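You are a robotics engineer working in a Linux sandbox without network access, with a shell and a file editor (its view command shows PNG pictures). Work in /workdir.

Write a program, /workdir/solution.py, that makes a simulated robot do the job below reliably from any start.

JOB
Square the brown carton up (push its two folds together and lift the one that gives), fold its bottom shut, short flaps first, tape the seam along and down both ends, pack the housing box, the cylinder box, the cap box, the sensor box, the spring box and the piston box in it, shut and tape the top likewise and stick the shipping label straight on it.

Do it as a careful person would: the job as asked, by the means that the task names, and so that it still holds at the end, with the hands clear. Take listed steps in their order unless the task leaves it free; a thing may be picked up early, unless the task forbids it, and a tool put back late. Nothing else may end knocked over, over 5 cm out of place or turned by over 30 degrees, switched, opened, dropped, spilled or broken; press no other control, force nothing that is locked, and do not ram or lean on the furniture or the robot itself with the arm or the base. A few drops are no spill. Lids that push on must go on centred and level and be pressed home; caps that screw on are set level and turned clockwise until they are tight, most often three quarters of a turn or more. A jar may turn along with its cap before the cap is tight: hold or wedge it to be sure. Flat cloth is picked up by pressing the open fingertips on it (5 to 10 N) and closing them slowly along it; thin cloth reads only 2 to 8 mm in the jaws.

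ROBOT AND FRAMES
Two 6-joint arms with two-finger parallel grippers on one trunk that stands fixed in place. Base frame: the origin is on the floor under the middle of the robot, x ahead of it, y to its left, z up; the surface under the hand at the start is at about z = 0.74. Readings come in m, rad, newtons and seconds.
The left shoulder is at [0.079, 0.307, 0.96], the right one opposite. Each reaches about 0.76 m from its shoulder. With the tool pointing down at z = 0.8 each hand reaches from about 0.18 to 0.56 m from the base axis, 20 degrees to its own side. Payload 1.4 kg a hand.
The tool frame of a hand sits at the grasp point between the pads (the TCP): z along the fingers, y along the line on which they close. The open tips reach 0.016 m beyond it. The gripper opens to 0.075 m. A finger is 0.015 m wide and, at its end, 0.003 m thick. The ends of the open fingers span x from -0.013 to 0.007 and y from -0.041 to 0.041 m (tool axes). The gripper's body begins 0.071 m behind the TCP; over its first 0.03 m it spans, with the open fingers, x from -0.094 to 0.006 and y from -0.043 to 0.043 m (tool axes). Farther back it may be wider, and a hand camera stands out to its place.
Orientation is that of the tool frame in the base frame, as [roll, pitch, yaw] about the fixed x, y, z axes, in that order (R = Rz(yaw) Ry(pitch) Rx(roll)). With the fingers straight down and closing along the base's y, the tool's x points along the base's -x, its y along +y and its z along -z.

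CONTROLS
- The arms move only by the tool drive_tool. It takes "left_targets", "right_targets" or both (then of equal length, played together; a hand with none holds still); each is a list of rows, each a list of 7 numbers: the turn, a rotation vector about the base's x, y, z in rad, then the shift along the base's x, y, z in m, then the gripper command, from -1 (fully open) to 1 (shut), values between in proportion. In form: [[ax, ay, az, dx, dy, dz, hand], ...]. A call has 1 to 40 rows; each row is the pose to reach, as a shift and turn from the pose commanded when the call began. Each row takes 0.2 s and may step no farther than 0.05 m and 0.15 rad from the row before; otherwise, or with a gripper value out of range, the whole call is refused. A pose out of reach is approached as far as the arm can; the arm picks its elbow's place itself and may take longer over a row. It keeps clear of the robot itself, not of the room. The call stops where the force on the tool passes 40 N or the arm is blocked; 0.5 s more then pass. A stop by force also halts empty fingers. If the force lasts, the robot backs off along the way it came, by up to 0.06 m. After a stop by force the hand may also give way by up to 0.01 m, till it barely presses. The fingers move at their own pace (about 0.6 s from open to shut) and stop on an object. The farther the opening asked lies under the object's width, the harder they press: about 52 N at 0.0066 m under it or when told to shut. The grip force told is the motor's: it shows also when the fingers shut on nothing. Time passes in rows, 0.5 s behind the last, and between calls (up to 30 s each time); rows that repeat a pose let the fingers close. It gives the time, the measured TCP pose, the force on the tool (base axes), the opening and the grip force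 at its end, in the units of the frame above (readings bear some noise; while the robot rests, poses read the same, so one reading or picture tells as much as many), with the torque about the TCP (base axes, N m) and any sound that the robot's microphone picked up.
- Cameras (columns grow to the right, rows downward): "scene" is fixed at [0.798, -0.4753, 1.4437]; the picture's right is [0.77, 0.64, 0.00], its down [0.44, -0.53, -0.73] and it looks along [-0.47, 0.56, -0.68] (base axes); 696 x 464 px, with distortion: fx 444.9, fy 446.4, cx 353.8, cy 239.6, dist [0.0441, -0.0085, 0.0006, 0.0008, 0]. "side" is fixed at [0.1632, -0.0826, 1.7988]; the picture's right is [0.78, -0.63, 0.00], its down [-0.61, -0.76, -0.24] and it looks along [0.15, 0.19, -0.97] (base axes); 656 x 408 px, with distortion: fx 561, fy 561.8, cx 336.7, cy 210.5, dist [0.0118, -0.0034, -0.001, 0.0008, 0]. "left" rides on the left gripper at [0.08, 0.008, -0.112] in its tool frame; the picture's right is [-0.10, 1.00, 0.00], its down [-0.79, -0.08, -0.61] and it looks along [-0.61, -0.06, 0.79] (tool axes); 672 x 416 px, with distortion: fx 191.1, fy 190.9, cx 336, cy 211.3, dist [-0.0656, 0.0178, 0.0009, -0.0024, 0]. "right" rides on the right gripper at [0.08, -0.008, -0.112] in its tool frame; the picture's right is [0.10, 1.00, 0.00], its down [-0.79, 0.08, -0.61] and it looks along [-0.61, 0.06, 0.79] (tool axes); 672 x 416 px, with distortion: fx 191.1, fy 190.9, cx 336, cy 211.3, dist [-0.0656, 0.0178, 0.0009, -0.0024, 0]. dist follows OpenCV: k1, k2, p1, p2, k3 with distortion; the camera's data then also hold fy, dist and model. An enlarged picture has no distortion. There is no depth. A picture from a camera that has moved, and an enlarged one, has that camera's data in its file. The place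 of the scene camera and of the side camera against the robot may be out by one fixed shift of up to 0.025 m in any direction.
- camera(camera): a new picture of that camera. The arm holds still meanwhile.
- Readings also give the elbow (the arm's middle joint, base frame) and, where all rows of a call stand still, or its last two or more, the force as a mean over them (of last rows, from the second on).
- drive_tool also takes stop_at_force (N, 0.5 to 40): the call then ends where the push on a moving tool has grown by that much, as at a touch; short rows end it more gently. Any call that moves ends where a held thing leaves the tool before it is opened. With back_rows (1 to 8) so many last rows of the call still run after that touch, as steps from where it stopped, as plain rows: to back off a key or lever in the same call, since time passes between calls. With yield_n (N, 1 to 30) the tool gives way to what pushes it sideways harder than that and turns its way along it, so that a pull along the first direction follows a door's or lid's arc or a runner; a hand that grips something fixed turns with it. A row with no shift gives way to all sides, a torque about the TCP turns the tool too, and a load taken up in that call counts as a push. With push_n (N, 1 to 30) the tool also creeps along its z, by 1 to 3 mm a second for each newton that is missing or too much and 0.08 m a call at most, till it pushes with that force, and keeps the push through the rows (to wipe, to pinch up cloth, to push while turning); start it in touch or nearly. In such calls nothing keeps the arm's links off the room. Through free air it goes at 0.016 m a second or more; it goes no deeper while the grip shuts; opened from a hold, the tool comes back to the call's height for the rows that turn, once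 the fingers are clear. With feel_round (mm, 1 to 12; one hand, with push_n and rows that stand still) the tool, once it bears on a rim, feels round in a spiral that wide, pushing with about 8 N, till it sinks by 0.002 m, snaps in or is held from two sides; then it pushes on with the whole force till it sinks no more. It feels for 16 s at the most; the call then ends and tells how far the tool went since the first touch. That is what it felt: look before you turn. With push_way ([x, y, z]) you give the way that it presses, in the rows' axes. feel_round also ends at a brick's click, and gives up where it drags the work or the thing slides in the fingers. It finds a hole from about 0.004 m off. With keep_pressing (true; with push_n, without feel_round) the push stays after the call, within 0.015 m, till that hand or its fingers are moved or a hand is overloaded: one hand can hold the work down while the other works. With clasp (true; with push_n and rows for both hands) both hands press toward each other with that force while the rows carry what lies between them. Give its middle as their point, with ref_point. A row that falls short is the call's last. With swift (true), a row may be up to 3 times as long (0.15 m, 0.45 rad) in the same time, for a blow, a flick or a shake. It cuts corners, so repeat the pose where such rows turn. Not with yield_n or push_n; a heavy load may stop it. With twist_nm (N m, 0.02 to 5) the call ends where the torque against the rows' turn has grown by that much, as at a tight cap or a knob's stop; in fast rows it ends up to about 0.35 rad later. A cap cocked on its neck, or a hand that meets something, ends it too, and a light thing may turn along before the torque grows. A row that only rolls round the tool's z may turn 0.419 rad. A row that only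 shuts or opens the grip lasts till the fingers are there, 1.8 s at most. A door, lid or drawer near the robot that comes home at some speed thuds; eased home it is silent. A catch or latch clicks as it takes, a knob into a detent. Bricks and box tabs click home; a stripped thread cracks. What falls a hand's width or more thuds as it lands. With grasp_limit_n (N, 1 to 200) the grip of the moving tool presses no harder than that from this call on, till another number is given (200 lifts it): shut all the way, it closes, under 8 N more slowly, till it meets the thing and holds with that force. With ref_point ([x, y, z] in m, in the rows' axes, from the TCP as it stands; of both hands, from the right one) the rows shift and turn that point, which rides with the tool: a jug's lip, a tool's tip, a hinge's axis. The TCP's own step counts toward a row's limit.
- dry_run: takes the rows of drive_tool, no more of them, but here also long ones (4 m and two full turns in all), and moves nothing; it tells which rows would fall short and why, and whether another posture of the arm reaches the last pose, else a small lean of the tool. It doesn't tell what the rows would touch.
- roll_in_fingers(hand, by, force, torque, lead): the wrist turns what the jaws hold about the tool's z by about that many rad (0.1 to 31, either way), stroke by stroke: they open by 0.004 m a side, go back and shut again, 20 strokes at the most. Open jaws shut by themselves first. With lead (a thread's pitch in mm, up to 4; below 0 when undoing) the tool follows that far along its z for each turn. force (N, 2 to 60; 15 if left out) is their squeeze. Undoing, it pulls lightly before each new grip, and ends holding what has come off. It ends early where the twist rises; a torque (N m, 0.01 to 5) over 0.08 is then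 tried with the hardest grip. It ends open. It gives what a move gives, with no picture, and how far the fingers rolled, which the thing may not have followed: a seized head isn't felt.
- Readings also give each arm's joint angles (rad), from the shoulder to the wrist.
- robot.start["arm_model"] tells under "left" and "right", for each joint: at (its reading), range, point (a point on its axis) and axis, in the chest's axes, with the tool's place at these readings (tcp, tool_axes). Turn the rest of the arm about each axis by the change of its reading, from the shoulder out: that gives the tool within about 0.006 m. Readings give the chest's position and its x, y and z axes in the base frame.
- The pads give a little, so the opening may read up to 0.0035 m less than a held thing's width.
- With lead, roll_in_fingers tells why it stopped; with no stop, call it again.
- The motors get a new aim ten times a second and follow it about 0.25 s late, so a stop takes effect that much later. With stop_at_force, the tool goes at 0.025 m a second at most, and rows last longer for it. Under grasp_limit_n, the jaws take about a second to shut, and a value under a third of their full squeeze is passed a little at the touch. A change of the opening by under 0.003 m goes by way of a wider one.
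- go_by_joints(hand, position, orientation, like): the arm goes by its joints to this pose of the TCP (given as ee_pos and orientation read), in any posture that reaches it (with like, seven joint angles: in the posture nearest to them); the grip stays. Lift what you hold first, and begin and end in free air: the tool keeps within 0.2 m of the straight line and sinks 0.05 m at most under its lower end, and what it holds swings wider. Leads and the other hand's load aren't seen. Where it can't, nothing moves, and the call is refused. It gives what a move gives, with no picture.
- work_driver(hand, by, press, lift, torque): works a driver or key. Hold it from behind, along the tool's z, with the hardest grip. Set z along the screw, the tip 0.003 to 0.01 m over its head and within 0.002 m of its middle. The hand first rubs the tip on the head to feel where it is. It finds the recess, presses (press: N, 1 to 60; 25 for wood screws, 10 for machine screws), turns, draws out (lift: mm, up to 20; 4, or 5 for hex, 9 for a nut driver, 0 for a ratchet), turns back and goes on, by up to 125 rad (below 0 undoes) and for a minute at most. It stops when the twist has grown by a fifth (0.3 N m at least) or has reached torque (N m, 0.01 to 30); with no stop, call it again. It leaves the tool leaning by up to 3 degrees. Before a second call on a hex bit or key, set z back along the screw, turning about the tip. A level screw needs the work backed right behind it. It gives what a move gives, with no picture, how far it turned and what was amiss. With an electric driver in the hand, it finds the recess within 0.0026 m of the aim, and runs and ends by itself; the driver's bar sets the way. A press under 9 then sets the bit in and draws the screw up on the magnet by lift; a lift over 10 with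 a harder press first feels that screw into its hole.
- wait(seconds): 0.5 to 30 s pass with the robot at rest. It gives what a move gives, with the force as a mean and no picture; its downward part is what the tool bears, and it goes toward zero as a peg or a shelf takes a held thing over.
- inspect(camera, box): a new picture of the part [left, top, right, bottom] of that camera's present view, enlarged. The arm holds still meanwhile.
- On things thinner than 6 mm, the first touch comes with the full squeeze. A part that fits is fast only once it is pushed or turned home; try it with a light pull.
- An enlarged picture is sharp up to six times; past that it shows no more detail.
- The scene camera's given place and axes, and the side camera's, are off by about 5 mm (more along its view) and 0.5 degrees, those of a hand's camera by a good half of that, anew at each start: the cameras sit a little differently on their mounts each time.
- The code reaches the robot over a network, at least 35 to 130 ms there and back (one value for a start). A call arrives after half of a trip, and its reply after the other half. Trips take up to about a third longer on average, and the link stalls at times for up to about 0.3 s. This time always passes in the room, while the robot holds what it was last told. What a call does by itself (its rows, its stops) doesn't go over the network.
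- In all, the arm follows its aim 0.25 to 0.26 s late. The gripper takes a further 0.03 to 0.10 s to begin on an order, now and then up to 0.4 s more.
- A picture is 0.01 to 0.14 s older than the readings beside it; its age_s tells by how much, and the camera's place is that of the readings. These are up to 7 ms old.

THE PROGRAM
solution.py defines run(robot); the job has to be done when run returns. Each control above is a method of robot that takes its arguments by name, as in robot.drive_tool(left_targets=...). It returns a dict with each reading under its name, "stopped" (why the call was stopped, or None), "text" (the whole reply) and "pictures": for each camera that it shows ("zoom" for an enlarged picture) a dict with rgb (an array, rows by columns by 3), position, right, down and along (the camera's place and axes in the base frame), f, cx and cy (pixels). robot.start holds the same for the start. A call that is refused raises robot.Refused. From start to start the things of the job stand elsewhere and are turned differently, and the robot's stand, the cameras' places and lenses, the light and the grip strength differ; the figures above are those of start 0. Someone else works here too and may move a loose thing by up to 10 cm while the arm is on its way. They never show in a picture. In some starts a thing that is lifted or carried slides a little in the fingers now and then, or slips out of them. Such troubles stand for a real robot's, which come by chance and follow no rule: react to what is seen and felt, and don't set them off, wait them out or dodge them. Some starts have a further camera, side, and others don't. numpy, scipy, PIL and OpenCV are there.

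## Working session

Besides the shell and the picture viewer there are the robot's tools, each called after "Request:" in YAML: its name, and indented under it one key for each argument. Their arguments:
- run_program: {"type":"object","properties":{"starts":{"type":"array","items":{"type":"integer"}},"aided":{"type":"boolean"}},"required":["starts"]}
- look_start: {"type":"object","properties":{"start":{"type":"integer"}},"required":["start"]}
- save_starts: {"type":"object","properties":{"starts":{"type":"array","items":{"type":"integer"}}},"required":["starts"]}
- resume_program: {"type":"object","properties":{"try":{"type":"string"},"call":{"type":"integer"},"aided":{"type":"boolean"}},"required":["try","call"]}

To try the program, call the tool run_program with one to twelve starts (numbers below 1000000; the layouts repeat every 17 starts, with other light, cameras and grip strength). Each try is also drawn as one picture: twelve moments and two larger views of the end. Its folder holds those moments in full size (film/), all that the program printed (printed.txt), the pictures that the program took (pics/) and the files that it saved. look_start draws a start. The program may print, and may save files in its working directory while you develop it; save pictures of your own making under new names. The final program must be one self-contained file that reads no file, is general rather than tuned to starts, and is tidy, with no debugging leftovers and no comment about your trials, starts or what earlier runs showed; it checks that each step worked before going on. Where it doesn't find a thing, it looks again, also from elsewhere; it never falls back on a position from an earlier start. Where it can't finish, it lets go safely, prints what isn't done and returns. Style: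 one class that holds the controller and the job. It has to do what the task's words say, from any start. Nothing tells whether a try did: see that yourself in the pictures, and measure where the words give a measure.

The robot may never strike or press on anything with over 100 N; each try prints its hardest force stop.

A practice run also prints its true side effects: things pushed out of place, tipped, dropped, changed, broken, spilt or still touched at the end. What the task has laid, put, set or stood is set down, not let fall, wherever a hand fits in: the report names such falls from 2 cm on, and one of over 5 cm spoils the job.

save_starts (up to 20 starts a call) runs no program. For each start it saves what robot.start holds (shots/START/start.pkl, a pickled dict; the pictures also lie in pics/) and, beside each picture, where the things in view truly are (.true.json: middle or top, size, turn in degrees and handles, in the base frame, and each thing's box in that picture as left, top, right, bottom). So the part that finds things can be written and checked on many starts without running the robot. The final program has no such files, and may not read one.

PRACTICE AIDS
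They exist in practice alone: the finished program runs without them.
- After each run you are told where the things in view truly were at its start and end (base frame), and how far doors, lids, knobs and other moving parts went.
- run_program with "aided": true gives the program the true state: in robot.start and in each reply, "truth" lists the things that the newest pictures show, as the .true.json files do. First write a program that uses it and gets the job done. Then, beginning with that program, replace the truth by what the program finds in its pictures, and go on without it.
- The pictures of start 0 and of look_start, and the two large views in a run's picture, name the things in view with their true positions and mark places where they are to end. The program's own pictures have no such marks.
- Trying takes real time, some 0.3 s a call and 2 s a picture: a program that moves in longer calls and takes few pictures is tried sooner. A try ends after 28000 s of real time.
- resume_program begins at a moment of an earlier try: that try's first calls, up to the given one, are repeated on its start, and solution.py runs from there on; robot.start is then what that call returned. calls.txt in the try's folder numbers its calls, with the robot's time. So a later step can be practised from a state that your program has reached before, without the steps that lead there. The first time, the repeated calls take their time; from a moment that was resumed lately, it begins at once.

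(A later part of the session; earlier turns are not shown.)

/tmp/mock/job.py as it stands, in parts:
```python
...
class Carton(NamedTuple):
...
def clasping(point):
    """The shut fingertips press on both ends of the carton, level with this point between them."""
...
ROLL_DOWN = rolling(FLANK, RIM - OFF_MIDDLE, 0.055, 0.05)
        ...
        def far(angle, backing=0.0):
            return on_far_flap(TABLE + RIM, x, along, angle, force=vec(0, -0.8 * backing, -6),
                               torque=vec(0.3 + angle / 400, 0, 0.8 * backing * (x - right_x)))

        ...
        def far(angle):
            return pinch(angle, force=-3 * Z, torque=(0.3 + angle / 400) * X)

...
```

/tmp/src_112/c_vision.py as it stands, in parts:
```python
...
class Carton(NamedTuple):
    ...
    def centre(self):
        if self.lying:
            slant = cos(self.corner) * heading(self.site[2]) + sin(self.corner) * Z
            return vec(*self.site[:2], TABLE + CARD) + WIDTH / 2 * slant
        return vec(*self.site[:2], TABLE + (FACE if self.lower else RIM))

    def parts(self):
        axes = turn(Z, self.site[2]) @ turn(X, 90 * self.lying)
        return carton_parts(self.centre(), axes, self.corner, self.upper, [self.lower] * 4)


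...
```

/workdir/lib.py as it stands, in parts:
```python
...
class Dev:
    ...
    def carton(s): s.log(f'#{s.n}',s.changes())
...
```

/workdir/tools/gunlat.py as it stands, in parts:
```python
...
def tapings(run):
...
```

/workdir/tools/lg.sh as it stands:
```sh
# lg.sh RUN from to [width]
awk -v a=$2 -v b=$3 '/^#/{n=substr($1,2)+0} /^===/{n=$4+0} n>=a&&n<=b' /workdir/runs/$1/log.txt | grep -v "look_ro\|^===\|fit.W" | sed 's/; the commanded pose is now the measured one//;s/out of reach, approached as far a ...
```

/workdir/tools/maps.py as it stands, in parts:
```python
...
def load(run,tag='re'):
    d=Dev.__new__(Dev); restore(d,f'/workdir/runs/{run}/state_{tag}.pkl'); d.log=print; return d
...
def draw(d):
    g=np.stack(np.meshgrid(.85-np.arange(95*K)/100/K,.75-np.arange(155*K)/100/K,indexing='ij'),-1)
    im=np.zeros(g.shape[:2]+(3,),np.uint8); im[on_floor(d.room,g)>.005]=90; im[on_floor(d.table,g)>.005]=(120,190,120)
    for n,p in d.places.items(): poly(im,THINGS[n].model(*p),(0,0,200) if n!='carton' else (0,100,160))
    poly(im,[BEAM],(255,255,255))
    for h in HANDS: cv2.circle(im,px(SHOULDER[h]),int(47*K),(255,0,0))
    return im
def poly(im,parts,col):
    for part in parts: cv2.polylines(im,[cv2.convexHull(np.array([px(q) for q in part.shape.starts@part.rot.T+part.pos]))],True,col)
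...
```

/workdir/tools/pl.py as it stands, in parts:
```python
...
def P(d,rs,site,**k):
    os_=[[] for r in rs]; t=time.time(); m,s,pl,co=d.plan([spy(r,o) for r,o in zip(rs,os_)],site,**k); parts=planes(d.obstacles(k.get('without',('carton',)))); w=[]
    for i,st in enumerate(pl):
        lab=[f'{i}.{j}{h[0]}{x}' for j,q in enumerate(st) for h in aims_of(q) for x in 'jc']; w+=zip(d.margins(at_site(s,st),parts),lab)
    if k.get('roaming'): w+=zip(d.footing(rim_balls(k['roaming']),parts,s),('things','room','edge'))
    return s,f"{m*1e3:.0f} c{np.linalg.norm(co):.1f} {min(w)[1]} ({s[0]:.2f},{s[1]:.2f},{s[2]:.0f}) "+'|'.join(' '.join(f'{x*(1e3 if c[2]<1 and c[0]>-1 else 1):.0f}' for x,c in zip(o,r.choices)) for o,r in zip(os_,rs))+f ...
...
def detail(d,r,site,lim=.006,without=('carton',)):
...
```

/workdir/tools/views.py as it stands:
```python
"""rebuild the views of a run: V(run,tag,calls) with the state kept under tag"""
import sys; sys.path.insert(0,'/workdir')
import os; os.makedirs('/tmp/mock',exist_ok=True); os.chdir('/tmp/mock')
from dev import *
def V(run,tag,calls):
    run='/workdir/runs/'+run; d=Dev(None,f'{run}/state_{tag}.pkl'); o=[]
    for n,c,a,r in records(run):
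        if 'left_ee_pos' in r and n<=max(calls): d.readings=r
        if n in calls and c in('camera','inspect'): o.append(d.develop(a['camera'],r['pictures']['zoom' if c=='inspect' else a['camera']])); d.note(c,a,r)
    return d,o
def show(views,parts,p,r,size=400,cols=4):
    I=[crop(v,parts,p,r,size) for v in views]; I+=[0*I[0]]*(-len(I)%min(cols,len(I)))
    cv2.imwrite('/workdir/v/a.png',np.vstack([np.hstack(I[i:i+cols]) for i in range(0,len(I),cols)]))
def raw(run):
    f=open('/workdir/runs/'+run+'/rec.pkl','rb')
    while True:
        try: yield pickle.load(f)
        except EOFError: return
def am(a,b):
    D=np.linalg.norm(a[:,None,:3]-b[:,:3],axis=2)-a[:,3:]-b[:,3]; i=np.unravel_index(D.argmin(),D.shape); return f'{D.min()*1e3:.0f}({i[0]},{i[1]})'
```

View /workdir/v/a.png

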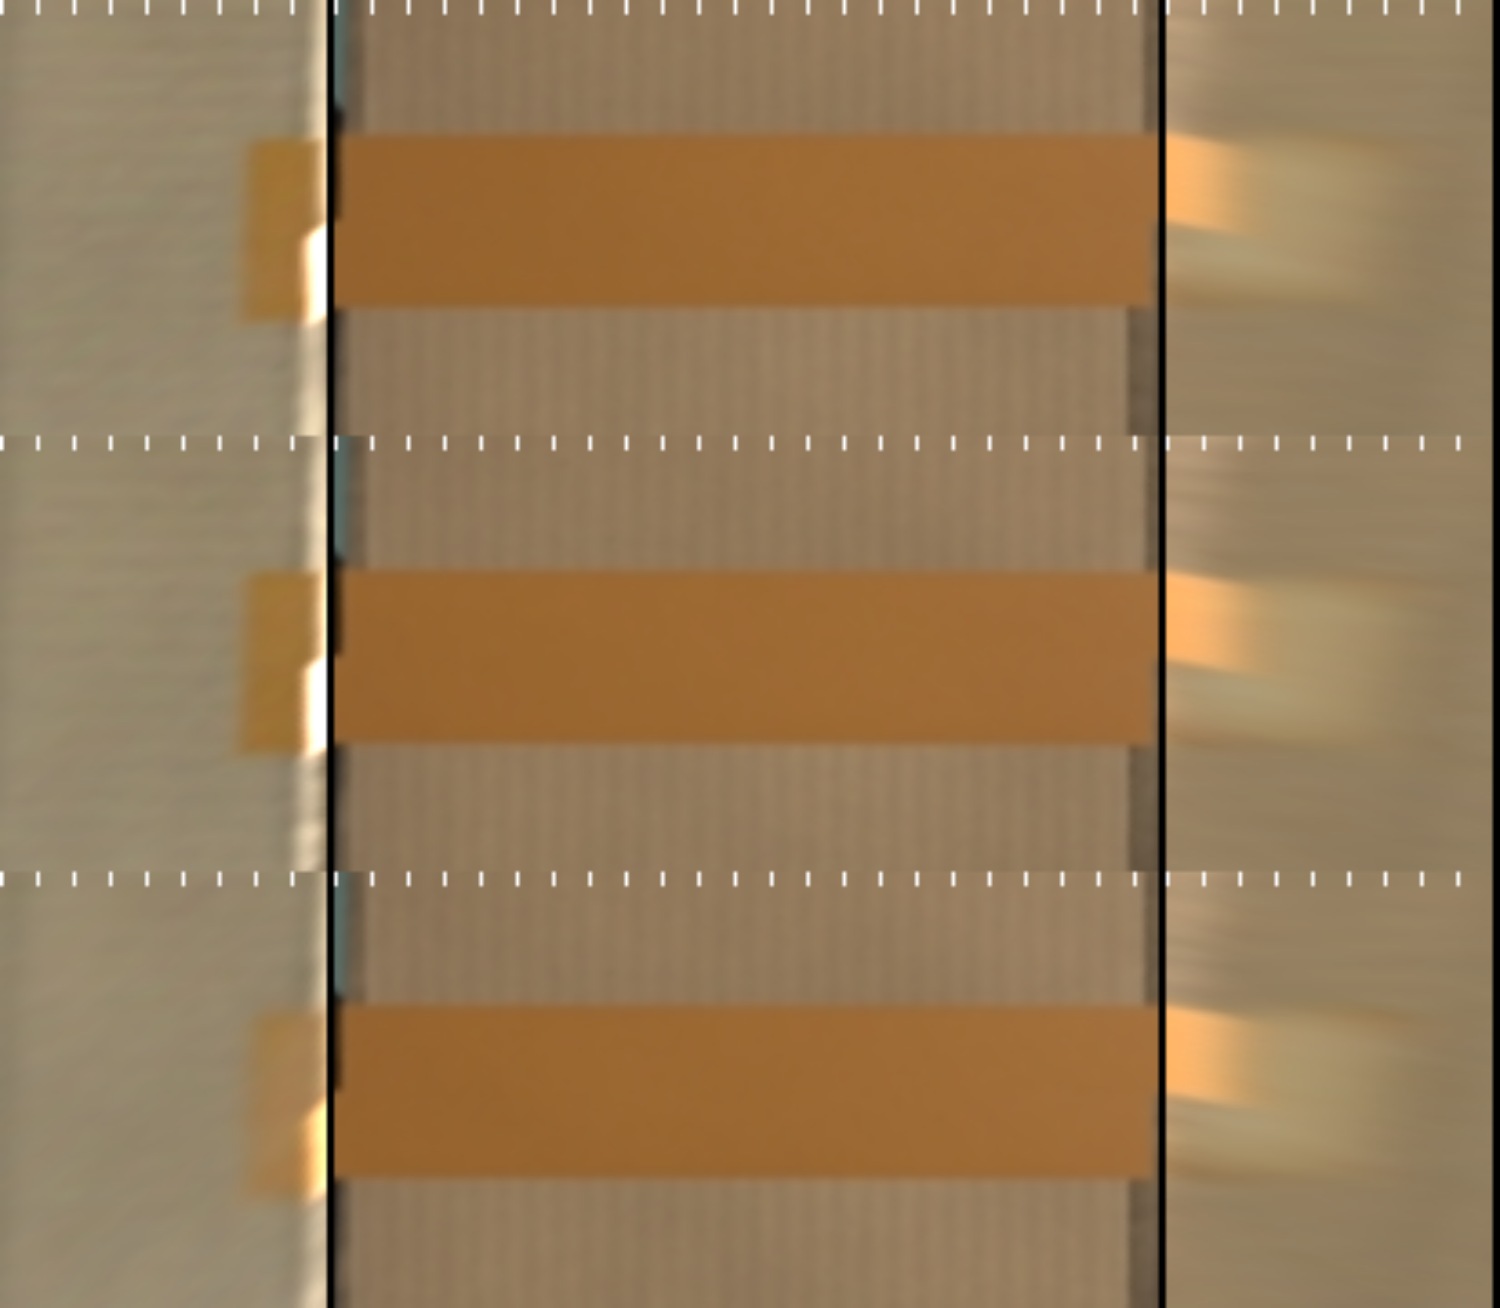

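```bash
cd /workdir; sed -n '/def roller/,/^    def /p' dev.py; sed -n '/def drive(/,/^    def call/p' dev.py | head -30; cat tools/gunlat.py | head -30; for r in "278 286" "335 344" "399 409"; do sh tools/lg.sh 112_start211 $(echo $r | awk '{print $1-8, $2-4}') 190 | grep tape; echo; done
```

```text
    def roller(s,x=''):
        a=s.aims['right']; p,R=s.true_pose('right'); g=getattr(s,'grasp',GUN_GRASP); G=R@g[1].T; C=turn(Z,-s.carton.site[2]); top=s.carton.centre()+FACE*Z
        o=f"#{s.n} {x} tilt{np.degrees(np.arctan2(-G[2,0],(C@G)[0,0])):.0f} ax{f3(np.degrees(C@G[:,2])[::2],0)} aim{f3(C@(a.pos+a.rot@a.at-top)*1e3,0)} is{f3(C@(p+R@a.at-top)*1e3,0)}"
        if 'red tape gun' in s.fresh: o+=' true-est'+f3(C@(s.truth['red tape gun']['centre']+s.gauge-p+G@g[0])*1e3,0)
        s.log(o)
    def compare(s):
    def drive(s,steps):
        n=len(next(iter(steps.values()))); k=40 if any(f.name=='travel' for f in traceback.extract_stack()) else s.chunk if s.n<getattr(s,'chunk_till',1e9) else 40
        for i in range(0,n,k): s.drive1({h:P[i:i+k] for h,P in steps.items()})
    after=None
    def drive1(s,steps):
        try: super().drive(steps)
        finally:
            fr=[f for f in traceback.extract_stack() if f.filename.endswith('job.py') and f.name not in('move','travel','drive','settle')] or traceback.extract_stack()[-3:-2]
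            o=f'#{s.n} {fr[-1].name[:7]}'
            for h,P in steps.items():
                p,R=s.true_pose(h); a=P[-1]; F=np.array(s.readings[h+'_force']); e=(p+R@a.at-a.pos-a.rot@a.at)*1e3
                o+=f' {h[0].upper()}'+(f'e{f3(e,0)}' if abs(e).max()>3 else '')+(f'F{f3(F,0)}' if abs(F).max()>4 else '')
                if s.readings[h+'_grip_force']>3 and s.opening(h)>.0002: o+=f" op{s.opening(h)*1e3:.1f}"
            if s.after==s.roller: s.roller(' '.join(re.findall('heard: (.*)',s.extra)))
            elif not(fr[-1].name in('survey','park','approach') and not s.extra):
                s.log(o,s.extra)
                if s.after: s.after()
    def fit_carton(s,views,carton,widely):
        c,sh=super().fit_carton(views,carton,widely); o=f'   fit{len(views)}{"W"*widely} {sh:.2f} {f3(c.site*[1e3,1e3,1],0)} c{c.corner:.0f} {f3(c.upper,0)}'
        t=s.true_carton()
        if t: o+=' err'+f3(np.r_[(c.centre()-t[0]-s.gauge)*1e3,wrap(c.site[2]-t[1],180)],0)
        if sh>.45: s.log(o)
        s.npic+=1; cv2.imwrite(f'fit{s.n}_{s.npic}.jpg',np.hstack([crop(v,c.parts(),c.centre(),.24,360) for v in views])); return c,sh
    def true_carton(s):
        W={k:s.truth['brown carton'+k] for k in('',' back wall',' left wall',' right wall') if 'brown carton'+k in s.fresh}
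        for a,b in(('',' back wall'),(' left wall',' right wall')):
            if a in W and b in W: p,q=np.array(W[a]['centre']),np.array(W[b]['centre']); return (p+q)/2,(azimuth(q-p) if a else W[a]['yaw'])
    def plan(s,recipes,site,*a,**k):
        t=time.time(); p=super().plan(recipes,site,*a,**k)
        if (p.margin<.006 or k.get('roaming')) and 'spy' not in qn(recipes[0]) and not any(f.name=='handy_place' for f in traceback.extract_stack()): s.log(f'   plan {" ".join(qn(r)[:7] for r in recipes)} m{p.margin*1e3:.0f}',f3(p.site*[1e3,1e3,1],0) if k.get('roaming') else '',f'{time.time()-t:.0f}s')
"""per taping: true lateral place of the roller, and what the nominal grasp would be off by; saves the grasp views"""
import sys; sys.path.insert(0,'/workdir/tools')
from views import *
from maps import load
H0=vec(-.0935,-.0175,0)
def true_rot(g,near):
    h=unit(np.array(g['handles'][0])-g['centre'])
    f=lambda x:np.r_[from_rotvec(x)@near@unit(H0)-h,(from_rotvec(x)@near)[2,2]-cos(g['tilt']),.15*x]
    return from_rotvec(optimize.least_squares(f,np.zeros(3)).x)@near
def tapings(run):
    d=load(run,'survey'); T={}; cur=None; pics=[]
    for n,c,a,r in raw(run):
        N={t['name']:t for t in r.get('truth') or []}; T.update(N); g=N.get('red tape gun')
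        if 'left_ee_pos' in r: d.readings=r
        up=T.get('red tape gun',{'tilt':0})['tilt']>70 and d.readings['right_grip_force']>20
        if not up:
            if cur and cur['views'] and cur['rows']: yield d,cur
            cur=None; continue
        cur=cur or {'views':[],'rows':[]}
        if c in('camera','inspect') and not cur['rows']:
            cur['views'].append((n,c,a,r)); cur['read']=d.readings; cur['T']=dict(T)
        if c=='drive_tool' and cur['views'] and g:
            p,R=d.true_pose('right'); G=R@GUN_GRASP[1].T; Rt=true_rot(g,G)
            f,b=(np.array(T['brown carton'+k]['centre']) for k in('',' back wall')); psi=wrap(T['brown carton']['yaw']+50,180)-50; C=turn(Z,-psi)
            q=np.array(g['centre'])+Rt@ROLLER; nom=p+G@(ROLLER-GUN_GRASP[0])
            cur['rows'].append((n,C@(q-(f+b)/2)-FACE*Z,C@(q+d.gauge-nom),np.degrees(np.arcsin((C@Rt)[:,2]))[::2],''.join(re.findall('heard: (.*)',r['text'])).replace('rip','r').replace('snap','S').replace(', ','')))
if __name__=='__main__':
  for run in sys.argv[1:]:
    out=[]
    for d,t in tapings(run):
#270 tape Re[-1 -3 -5]F[-2 2 -4] op22.0 Le[-3 3 -4]F[2 0 16] gun[272 26 1021 -51 88] !! heard: rip, rip
#271 tape Re[-2 -3 -2]F[-2 0 -5] op22.0 gun[274 29 1026 -51 88]
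#272 tape Re[-1 -4 0] op22.0 
#273 tape Re[-1 -4 0] op22.0 
#274 tape Re[-2 -13 -6]F[-7 8 -3] op22.0 Le[-3 2 -4]F[0 -1 15] gun[272 31 1021 -49 88]
#275 tape Le[-5 3 -3]F[-2 0 16] Re[1 -9 0]F[-5 3 -5] op22.0 gun[278 38 1031 -48 89]
#276 tape Le[-7 4 -3]F[-3 0 15] Re[1 -8 3]F[-6 8 -2] op22.0 
#277 tape Le[-7 4 -2]F[-3 0 16] Re[2 -10 3]F[-6 6 -3] op22.0 carton[356 -182 861 -42 90] gun[277 35 1028 -48 89]
#278 tape Re[-1 6 0]F[1 0 -5] op22.0 Le[-2 8 -23]F[4 -2 1] gun[286 7 1103 -54 88] !! heard: snap
#279 tape Re[-1 6 0]F[1 -1 -5] op22.0 LF[6 -3 1] 

#327 tape Re[1 -12 -2]F[0 -2 6] op21.8 
#328 tape Re[1 -9 0]F[2 0 8] op21.8 Le[-3 5 -4]F[3 -1 16] gun[438 -141 1070 -54 88] !! heard: rip
#329 tape Re[2 -16 1]F[1 -1 5] op21.8 Le[-2 4 -8]F[-4 1 3] gun[311 -25 1054 -54 88] !! heard: rip, rip, rip, rip, rip
#330 tape Re[0 -6 -2]F[-4 6 -2] op21.8 Le[-2 5 -4]F[1 -1 16] gun[274 23 1022 -50 89] !! heard: rip
#331 tape Re[0 -5 0]F[-2 0 -5] op21.8 
#332 tape Re[-3 -13 -6]F[-3 -1 -7] op21.8 Le[-5 4 -4]F[1 0 16] gun[273 27 1021 -48 90] !! heard: rip
#333 tape Le[-8 6 -3]F[-1 1 16] Re[1 -9 -1]F[-6 3 -5] op21.8 gun[279 34 1030 -47 90]
#334 tape Le[-10 7 -3]F[0 0 16] Re[0 -10 1]F[-6 6 -4] op21.8 
#335 tape Le[-11 8 -2]F[-4 2 16] Re[2 -11 2]F[-5 6 -2] op21.8 gun[279 33 1026 -47 90]
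#336 tape Re[-1 5 1]F[0 0 -4] op21.8 Le[-1 6 -21] gun[287 4 1104 -52 89] !! heard: snap
#337 tape Re[-1 5 1]F[0 0 -4] op21.8 LF[-4 2 -3] 

#391 tape Re[1 -8 -1]F[1 -2 6] op21.9 Le[-4 1 -9]F[2 -1 16] gun[458 -168 1070 -57 88] !! heard: rip, rip, rip
#392 tape Re[2 -13 -1]F[-1 -2 5] op21.9 gun[457 -165 1070 -58 87]
#393 tape Re[2 -13 -1]F[-2 -2 6] op21.9 gun[456 -161 1070 -58 87]
#394 tape Re[2 -14 -1]F[-1 -2 5] op21.9 
#395 tape Re[2 -13 -1]F[-1 -1 5] op21.9 Le[-2 4 -2]F[-8 2 16] 
#396 tape Re[0 -13 0]F[2 -1 4] op21.9 LF[-6 3 11] gun[313 -26 1054 -54 87] !! heard: rip, rip, rip, rip, rip, rip
#397 tape Re[-3 2 -5] op21.9 LF[0 1 16] gun[277 25 1022 -50 90] rbf=98 !! heard: rip, rip, rip
#398 tape Re[-3 3 -5]F[-3 2 -5] op21.9 gun[277 26 1026 -50 89]
#399 tape Re[-5 -7 -7]F[-6 6 -3] op21.9 LF[-1 -1 15] gun[275 30 1022 -48 89]
#400 tape Le[-3 2 -2]F[0 0 14] Re[-3 -5 -3]F[-7 5 -6] op21.9 carton[356 -181 861 -43 90] gun[280 34 1031 -48 90]
#401 tape Re[-3 -5 -3]F[-6 7 -2] op21.9 
#402 tape Re[-2 5 1]F[0 -2 -6] op21.9 Le[1 5 -16]F[-10 4 3] gun[291 1 1104 -54 88] !! heard: snap
#403 tape Re[-2 5 1]F[1 -1 -6] op21.9 Le[1 2 -5] 
```

```bash
cd /workdir; cat > tools/farwall.py <<'E'
import sys; sys.path.insert(0,'/workdir/tools')
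from gunlat import *
for run in sys.argv[1:]:
    for d,t in tapings(run):
        print(run[-3:],' '.join(f"#{n}{f3(q*1e3,0)}{f3(ax,0)[1:-1].split()[0]}°{s}" for n,q,e,ax,s in t['rows'] if q[0]<-.09), 'nom',f3(t['rows'][-3][2]*1e3,0))
E
python3 tools/farwall.py 112_start{211,217,234,215,209,212,213} 110_start{216,218}
```

```text
211 #175[-125 13 -19]-6°rrr #176[-125 13 -11]-4° #177[-125 13 -11]-4° #178[-125 17 -12]-5° #179[-124 26 -5]-5° #180[-125 27 -6]-6° #181[-124 26 -7]-5° #182[-157 16 43]-9°S #183[-156 16 43]-9° #184[-156 16 43]-9° #185[-156 16 43]-9° nom [-1 6 -10]
211 #229[-125 10 -15]-7°r #230[-125 12 -12]-8° #231[-124 15 -13]-5°r nom [0 14 1]
211 #270[-125 7 -16]-8°rr #271[-125 11 -11]-7° #272[-125 11 -11]-7° #273[-125 11 -13]-7° #274[-125 13 -13]-5° #275[-124 24 -2]-5° #276[-126 22 -4]-6° #277[-124 21 -5]-5° #278[-161 7 46]-8°S #279[-161 7 46]-8° #280[-161 7 46]-8° #281[-161 7 46]-8° nom [-5 4 -3]
211 #330[-125 9 -15]-7°r #331[-125 11 -13]-7° #332[-125 15 -15]-6°r #333[-124 25 -5]-5° #334[-125 21 -7]-5° #335[-125 23 -8]-4° #336[-161 6 47]-6°S #337[-161 6 47]-6° #338[-161 6 47]-6° #339[-161 6 47]-6° nom [-4 -1 -3]
211 #397[-125 13 -17]-7°rrr #398[-126 13 -13]-7° #399[-125 17 -15]-5° #400[-126 21 -6]-5° #401[-124 22 -6]-5° #402[-153 3 47]-7°S #403[-155 4 47]-7° #404[-154 4 47]-7° #405[-153 4 47]-6° nom [-5 3 -3]
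217 #175[-126 5 -16]2°r #176[-126 1 -16]2° #177[-126 1 -13]2° #178[-125 5 -16]2°r #179[-125 5 -16]2° #180[-142 -11 37]1°rS #181[-143 -8 38]3° #182[-143 -8 39]3° nom [-6 0 -4]
217 #502[-125 4 -18]5°rr #503[-126 2 -15]5° #504[-125 2 -12]5° #505[-125 3 -16]3° #506[-121 5 -17]2° #507[-120 5 -16]2° #508[-122 3 -17]2° #509[-153 9 47]3°rSrS #510[-151 9 48]3° #511[-152 9 48]3° nom [-4 0 -6]
217 #557[-125 0 -14]5°r #558[-125 2 -14]5° #559[-126 3 -13]5° #560[-124 0 -15]6°r #561[-125 0 -16]5° #562[-126 0 -16]5° #563[-124 4 -15]5° #564[-156 2 49]6°rSrS #565[-155 3 49]6° #566[-155 3 49]6° nom [-6 -4 -5]
234 #170[-126 10 -18]2°r #171[-125 9 -16]2° #172[-124 8 -15]-4°r #173[-123 13 -15]-3° #174[-125 15 -17]-4° #175[-123 16 -16]-3° #176[-160 3 31]-5°rS #177[-166 15 35]-5° #178[-165 17 37]-6° nom [-4 -2 -4]
215 #159[-124 7 -17]1°rr #160[-125 7 -12]1° #161[-126 8 -15]1° #162[-124 10 -15]1° #163[-125 7 -16]1° #164[-125 8 -14]1° #165[-147 5 47]1°rS #166[-147 5 47]1° #167[-148 5 47]1° nom [-3 -6 -4]
215 #245[-123 3 -14]0°r #246[-126 5 -13]0° #247[-124 6 -14]0°r #248[-124 9 -13]1° #249[-124 9 -13]1° #250[-159 8 50]1°rS #251[-159 8 50]1° #252[-158 8 50]0° nom [-4 4 -5]
215 #498[-126 6 -17]5°rr #499[-125 8 -14]5°r #500[-126 4 -17]5° #501[-121 5 -17]4° #502[-121 6 -16]3° #503[-120 10 -14]3° #504[-150 9 48]3°rSrS #505[-155 10 48]3° #506[-154 10 49]3° #507[-154 10 49]3° nom [-4 -7 -6]
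209 #159[-124 3 -16]-4°r #160[-125 -1 -16]-4° #161[-125 0 -13]-4° #162[-126 -2 -14]-6°r #163[-124 -1 -19]-5°r #164[-126 0 -20]-5° #165[-126 0 -20]-6° #166[-151 8 50]-6°rS #167[-151 8 50]-6° #168[-153 9 50]-5° #169[-153 9 50]-5° nom [3 11 -8]
209 #413[-124 4 -13]5° #414[-125 0 -14]4° #415[-124 2 -10]4° #416[-125 2 -13]3°r #417[-125 2 -13]3° #418[-125 0 -13]4° #419[-125 1 -14]4° #420[-148 4 52]4°rSrS #421[-146 5 52]4° #422[-145 4 52]4° nom [-3 3 -2]
212 #174[-127 3 -19]4° #175[-126 -1 -18]4° #176[-126 -1 -16]4° #177[-125 0 -19]4°r #178[-126 -4 -23]3°r #179[-147 4 42]4°rS #180[-147 4 42]4° #181[-149 5 42]4° nom [2 0 -8]
212 #403[-124 5 -16]5°r #404[-126 1 -13]4° #405[-124 1 -17]4°r #406[-125 1 -17]4° #407[-120 -2 -16]3° #408[-120 0 -16]3° #409[-150 6 50]3°rSrS #410[-150 6 50]3° #411[-150 6 51]3° nom [1 -8 -5]
213 #162[-126 8 -15]4°rr #163[-127 8 -13]4° #164[-124 7 -15]3°r #165[-124 7 -15]3° #166[-125 4 -16]4° #167[-124 5 -15]4° #168[-152 9 50]2°rS #169[-152 9 50]2° #170[-152 9 50]2° nom [-2 -11 -1]
213 #396[-127 11 -17]6°rr #397[-127 9 -13]6° #398[-125 9 -16]5° #399[-125 9 -16]5° #400[-127 11 -16]5° #401[-126 11 -16]5° #402[-148 11 49]5°rSrS #403[-148 11 49]5° #404[-147 11 50]5° nom [-1 -17 -3]
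216 #162[-126 1 -15]5°r #163[-126 1 -13]5° #164[-125 2 -14]5°r #165[-126 3 -15]3° #166[-127 2 -16]4° #167[-126 1 -16]3° #168[-154 7 -2]4°rS #169[-153 6 -1]4° #170[-153 6 1]4° #171[-153 6 1]4° #172[-153 5 1]4° #173[-153 5 1]4° #174[-154 11 6]4° #175[-157 3 17]4° #176[-158 4 18]4° nom [0 2 -5]
216 #213[-125 5 -14]5°r #214[-126 5 -15]5° #215[-126 7 -15]5°r #216[-125 8 -14]4° #217[-126 7 -15]3° #218[-126 9 -16]4° #219[-145 -3 37]4°rS #220[-145 0 38]4° #221[-146 2 39]4° nom [-2 2 -3]
216 #454[-126 3 -15]4° #455[-125 -2 -14]4° #456[-125 1 -10]5° #457[-125 3 -15]4°r #458[-125 -2 -16]4° #459[-122 -4 -15]4° #460[-123 -1 -15]4° #461[-147 4 50]4°rSrS #462[-147 4 50]4° #463[-148 5 50]5° nom [-1 2 -3]
218 #174[-125 8 -14]-4°r #175[-125 7 -14]-3° #176[-126 7 -10]-4° #177[-124 8 -15]-4°r #178[-124 8 -15]-4° #179[-124 9 -15]-4° #180[-124 9 -15]-4° #181[-146 6 51]-4°rS #182[-146 6 51]-4° #183[-146 6 51]-4° nom [-3 -4 -2]
218 #412[-125 5 -12]5°r #413[-124 3 -11]4° #414[-126 3 -10]5° #415[-125 3 -12]4°r #416[-125 3 -12]4° #417[-124 3 -12]4° #418[-121 6 -12]3° #419[-147 9 50]3°rSrS #420[-147 9 50]3° #421[-147 9 51]3° nom [-3 0 -2]
```

```bash
cd /workdir; cat > tools/latstat.py <<'E'
import sys; sys.path.insert(0,'/workdir/tools')
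from gunlat import *
from multiprocessing import Pool
def one(run):
    try:
        N={n:len(a.get('right_targets') or a.get('left_targets') or []) for n,c,a,r in raw(run)}; O=[]
        for d,t in tapings(run):
            R=t['rows']; far=[i for i,r in enumerate(R) if r[1][0]<-.115 and N[r[0]]>3]
            near=[r[1][1] for r in R if .118<r[1][0]<.13]; mid=[r[1][1] for r in R if -.1<r[1][0]<.11]
            if len(far)<3 or not near: continue
            i,j=far[1],far[2]; top=t['T']['brown carton']['centre'][2]<.82
            O.append((run,top,np.array([near[0],near[-1],mid[0],mid[-2],mid[-1],R[i-1][1][1],R[i][1][1],R[j-1][1][1],R[i-1][1][2],R[i][1][2],R[j-1][1][2]])*1e3))
        return O
    except Exception as e: return []
runs=[os.path.basename(os.path.dirname(f)) for p in('097','100','101','104','110','112') for f in sorted(glob.glob(f'/workdir/runs/{p}_*/state_tuck_bottom.pkl'))]
O=sum(Pool(2).map(one,runs),[]); pickle.dump(O,open('/tmp/latstat.pkl','wb'))
print('      near0 near1 mid0 mid1 mid2 | far free push settled | z free push settled')
for top in (0,1):
    A=np.array([o[2] for o in O if o[1]==top]); print(top,len(A))
    for q in (0,5,25,50,75,95,100): print(q,np.percentile(A,q,axis=0).round().astype(int))
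for o in O:
    if o[2][9]<-20 or np.abs(o[2][:8]).max()>15: print(o[0],o[1],o[2].round().astype(int))
E
time python3 tools/latstat.py
```

```text
      near0 near1 mid0 mid1 mid2 | far free push settled | z free push settled
0 59
0 [-12 -31 -11  -5 -13  -5  -7  -9 -17 -22 -27]
5 [-10 -27  -6  -4 -11  -3  -4  -2 -16 -19 -22]
25 [ -7  -5  -3  -1  -7   1   1   4 -15 -17 -17]
50 [ -5  -2   0   0  -4   4   6   6 -13 -15 -15]
75 [ -3   0   2   2   1   7   9  11 -13 -13 -12]
95 [  1   2   9   7   7  13  15  22 -11 -11  -6]
100 [10 16 14 13 19 16 17 26 -9 -6 -5]
1 49
0 [ -6  -7  -9  -4 -10  -1  -1  -2 -16 -19 -21]
5 [ -6  -6  -7  -2  -8   0   0  -1 -16 -19 -20]
25 [ -4  -4  -5   0  -6   2   2   2 -14 -17 -17]
50 [ -3  -2   0   2  -3   3   4   5 -13 -16 -15]
75 [  1   1   2   3   1   6   6   7 -11 -13 -14]
95 [  3   4   4   5   5   9  10  13 -10 -13 -11]
100 [  6   8   7   7   8  10  14  15  -9 -12  -9]
097_start143 False [ -2  -2   1   0 -10   7  12  17 -14 -14  -8]
100_start140 False [ -5  -5  -4   0  -8   5   7  20 -12  -6  -9]
100_start140 False [ -4  -4   0   0  -5  10  15  22 -14 -13  -8]
100_start140 False [ -7  -7  -5  -4  -9   9  10  18 -13 -12  -7]
101_start157 False [ -3   0  -3  -3   3  14  10  22 -11 -10 -10]
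101_start157 False [ -6  -6  -4   1  -5   8  11  16 -12 -15 -11]
104_start194 False [ -3 -22   2  -1 -13   5  12  17 -12 -13  -5]
104_start203 False [ -7 -30   0  -2  -4   4   7   5 -15 -17 -17]
104_start208 False [ 10  16  14   6  -1   2   5  11 -13 -14  -9]
104_start208 False [  1   2   0   7  -1  11  10  16 -13 -13 -10]
110_start203 False [ -2 -31   0  -1  -5   3   4   7 -16 -18 -16]
110_start219 False [  6   9  10  13  19  16  15  17 -14 -16 -18]
110_start220 False [ -5 -30   8   2  -4   4   7   6 -15 -18 -16]
110_start221 False [ -7   0   0   0   5   0  -2  -2 -14 -22 -21]
112_start211 False [ -3  -1   2   2 -12  13  17  26 -11 -12  -7]
112_start211 False [ -6  -1  -6   0 -12  11  13  21 -13 -13  -5]
112_start211 False [ -1   1  -4   3  -7  11  15  23 -13 -15  -8]
112_start211 False [ -5  -2 -11  -2 -11  13  17  22 -13 -15  -6]
112_start215 False [ -7 -27  -1   0  -5   7   8   8 -12 -15 -14]
112_start225 True [  1  -5  -7  -2  -9   5   5  15 -11 -13 -10]
112_start234 False [ -4   2   1   3   0   9   8  16 -16 -15 -16]
real	0m6.548s
user	0m5.612s
sys	0m1.890s
```

```bash
cd /workdir; python3 - <<'E'
import cv2,numpy as np,glob
fs=[f'runs/112_start210/pics/{n}.png' for n in ('444_zoom','445_right','456_left','457_right','471_zoom','487_zoom')]
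I=[cv2.resize(cv2.imread(f),(672,440)) for f in fs]
cv2.imwrite('v/a.png',np.vstack([np.hstack(I[i:i+2]) for i in (0,2,4)]))
E
ls runs/112_start210/pics | grep -E "^4(4|5)" | tr '\n' ' '
```

```text
440_right.json 440_right.png 444_zoom.json 444_zoom.png 445_right.json 445_right.png 455_zoom.json 455_zoom.png 456_left.json 456_left.png 457_right.json 457_right.png 
```

View /workdir/v/a.png

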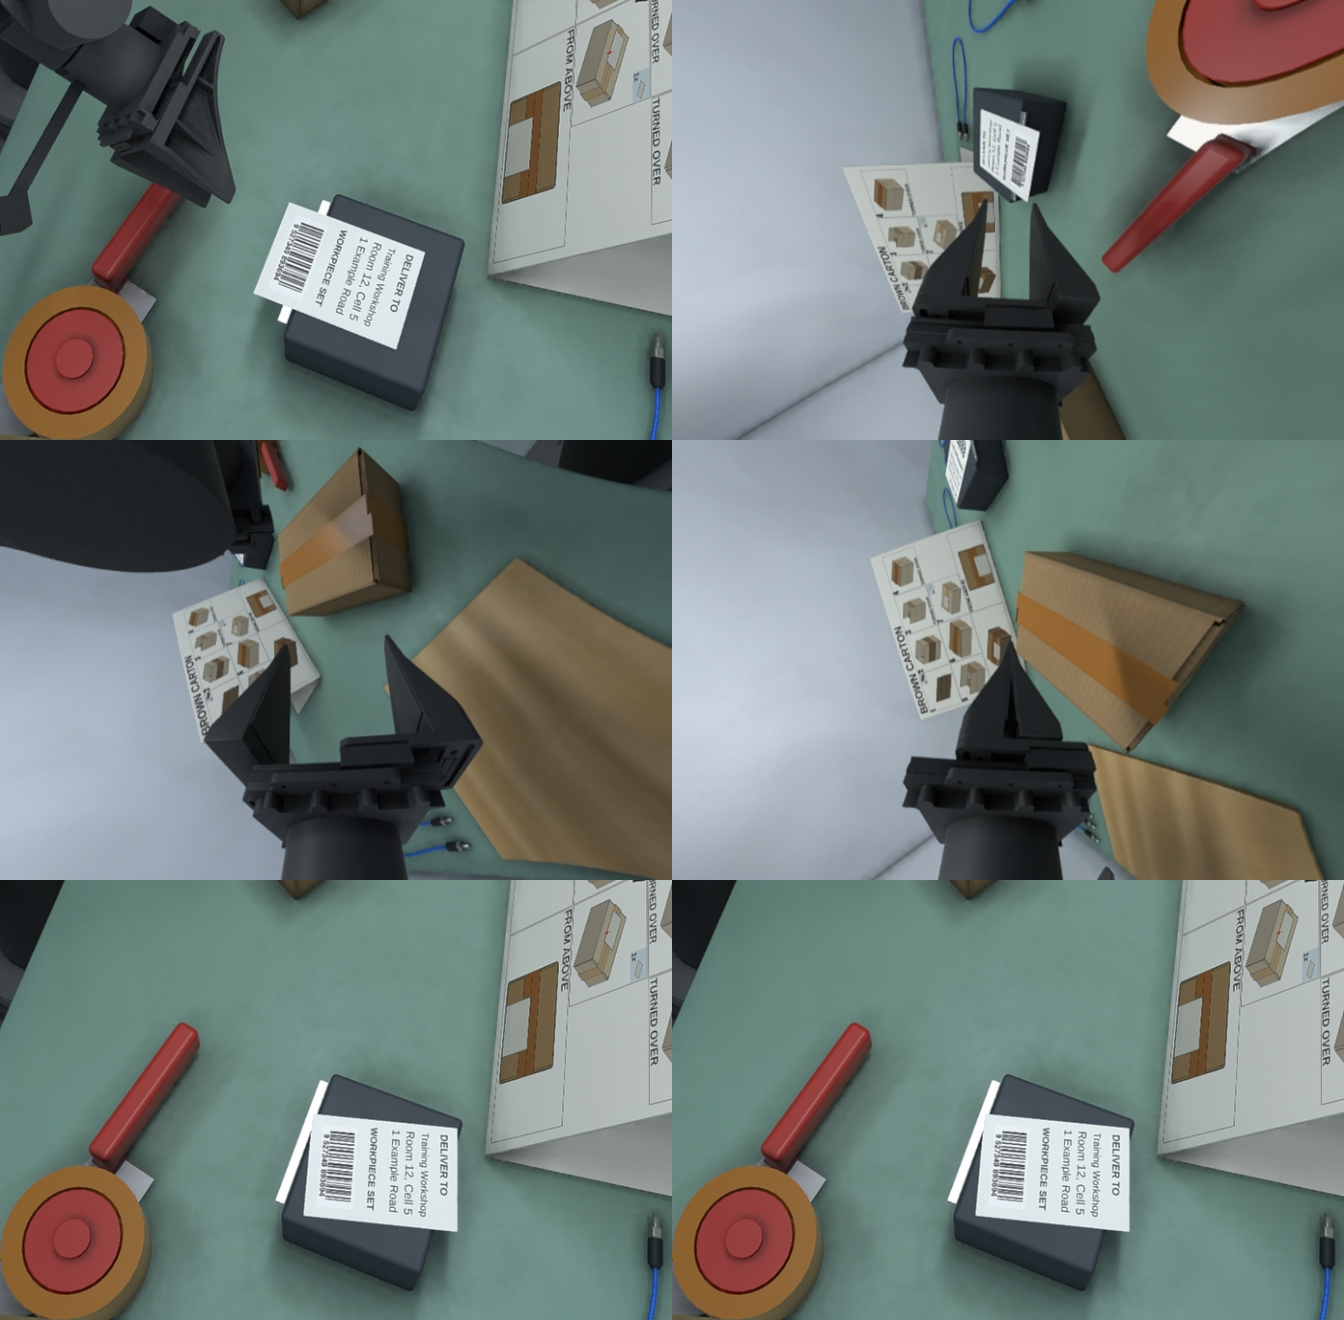

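```bash
mkdir -p /tmp/w; cd /tmp/w; cat > b1.py <<'E'
import sys; sys.path.insert(0,'/workdir/tools')
from pl import *
d=load('112_start234','recover199'); d.log=lambda *a:0; d.retries=0
print(d.carton, d.carton.centre())
c=d.carton.centre()[2]; s=d.carton.site
print(P(d,[clasping(c*Z)],s)[1]); detail(d,clasping(c*Z),s,0.)
print(P(d,[ROLL_DOWN],s)[1]); detail(d,ROLL_DOWN,s,0.)
for h in (.02,.04): print(h,P(d,[clasping((c+h)*Z)],s)[1])
im=draw(d); poly(im,d.carton.parts(),(0,255,255)); cv2.imwrite('/workdir/v/a.png',cv2.resize(im,None,fx=2,fy=2))
E
python3 b1.py; grep -n "^LENGTH\|^END\|^RIM\|^FACE\|FLANK =\|^TRIES\|^EASE\|^LABEL_SPOT\|^CORNER\|^FINGERTIP" /workdir/src/*.py; sed -n '/^def touching/,/^def /p' /workdir/src/d_aims.py; sed -n 131,146p /workdir/src/c_vision.py
```

```text
Carton(site=array([ 4.19497324e-01, -4.79864237e-03, -3.07175599e+01]), corner=np.float64(87.83459503815322), upper=array([79.05864272, 82.08171422, 80.37264247, 82.74334473]), lower=0, lying=False) [ 0.41949732 -0.00479864  0.8605    ]
-26 c13.1 0.0rj (0.42,-0.00,-31) 45 27 28 55 0s
0 r j:-26
-41 c27.9 0.7rj (0.42,-0.00,-31) 45 25 28 55 1s
0 l j:-25
0 r j:-15
1 l j:-20 beam-tc:-4
2 l j:-14
3 l j:-13
4 r j:-10
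5 r room:-1
6 r j:-11
7 r j:-41
0.02 -33 c15.1 0.0rj (0.42,-0.00,-31) 45 33 28 55 0s
0.04 -40 c17.5 0.0rj (0.42,-0.00,-31) 45 40 28 55 0s
/workdir/src/a_geom.py:22:TRIES = 5
/workdir/src/b_arm.py:17:CORNER = vec(0.007, 0, 0.016)
/workdir/src/b_arm.py:20:FINGERTIP = vec(0.004, 0.0399, 0.0124)
/workdir/src/c_vision.py:29:LENGTH, WIDTH, FLAP, CARD = 0.22, 0.15, 0.075, 0.0035
/workdir/src/c_vision.py:31:END = LENGTH / 2 + CARD
/workdir/src/c_vision.py:32:FLANK = WIDTH / 2 + CARD
/workdir/src/c_vision.py:33:RIM = LONG_HINGE + FLAP
/workdir/src/c_vision.py:34:FACE = LONG_HINGE + CARD / 2
/workdir/src/d_aims.py:112:EASE = 0.012
/workdir/src/e_moves.py:521:LABEL_SPOT = vec(0, -0.036, 0)
def touching(point, rot, opening=0, force=ZERO, at=TIP, torque=ZERO, load=NO_LOAD):
    """The aim that brings the tool's point `at` to the given point."""
    return Aim(point - rot @ at, rot, opening, force, at, torque, load)


def shifted(aim, by, **changes):
# The label's frame: x along its length, away from the end that sticks out of the feeder.
LABEL_LENGTH, LABEL_WIDTH, FEEDER_HEIGHT = 0.114, 0.076, 0.075
LABEL = block(-LABEL_LENGTH / 2, LABEL_LENGTH / 2, -LABEL_WIDTH / 2, LABEL_WIDTH / 2, -0.0002, 0.0002)
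FEEDER = block(-0.034, 0.084, -0.06, 0.06, -FEEDER_HEIGHT, -0.001)


def label_parts(middle, slope, x, y, yaw):
    """A label with its middle at this point of a site's frame."""
    return [Part(LABEL, vec(x, y, 0) + turn(Z, yaw) @ middle, turn(Z, yaw) @ turn(Y, slope), "paper")]


def feeder_parts(x, y, yaw):
    label, = label_parts((TABLE + FEEDER_HEIGHT) * Z, 0, x, y, yaw)
    return [label, label._replace(shape=FEEDER, colour="")]
```

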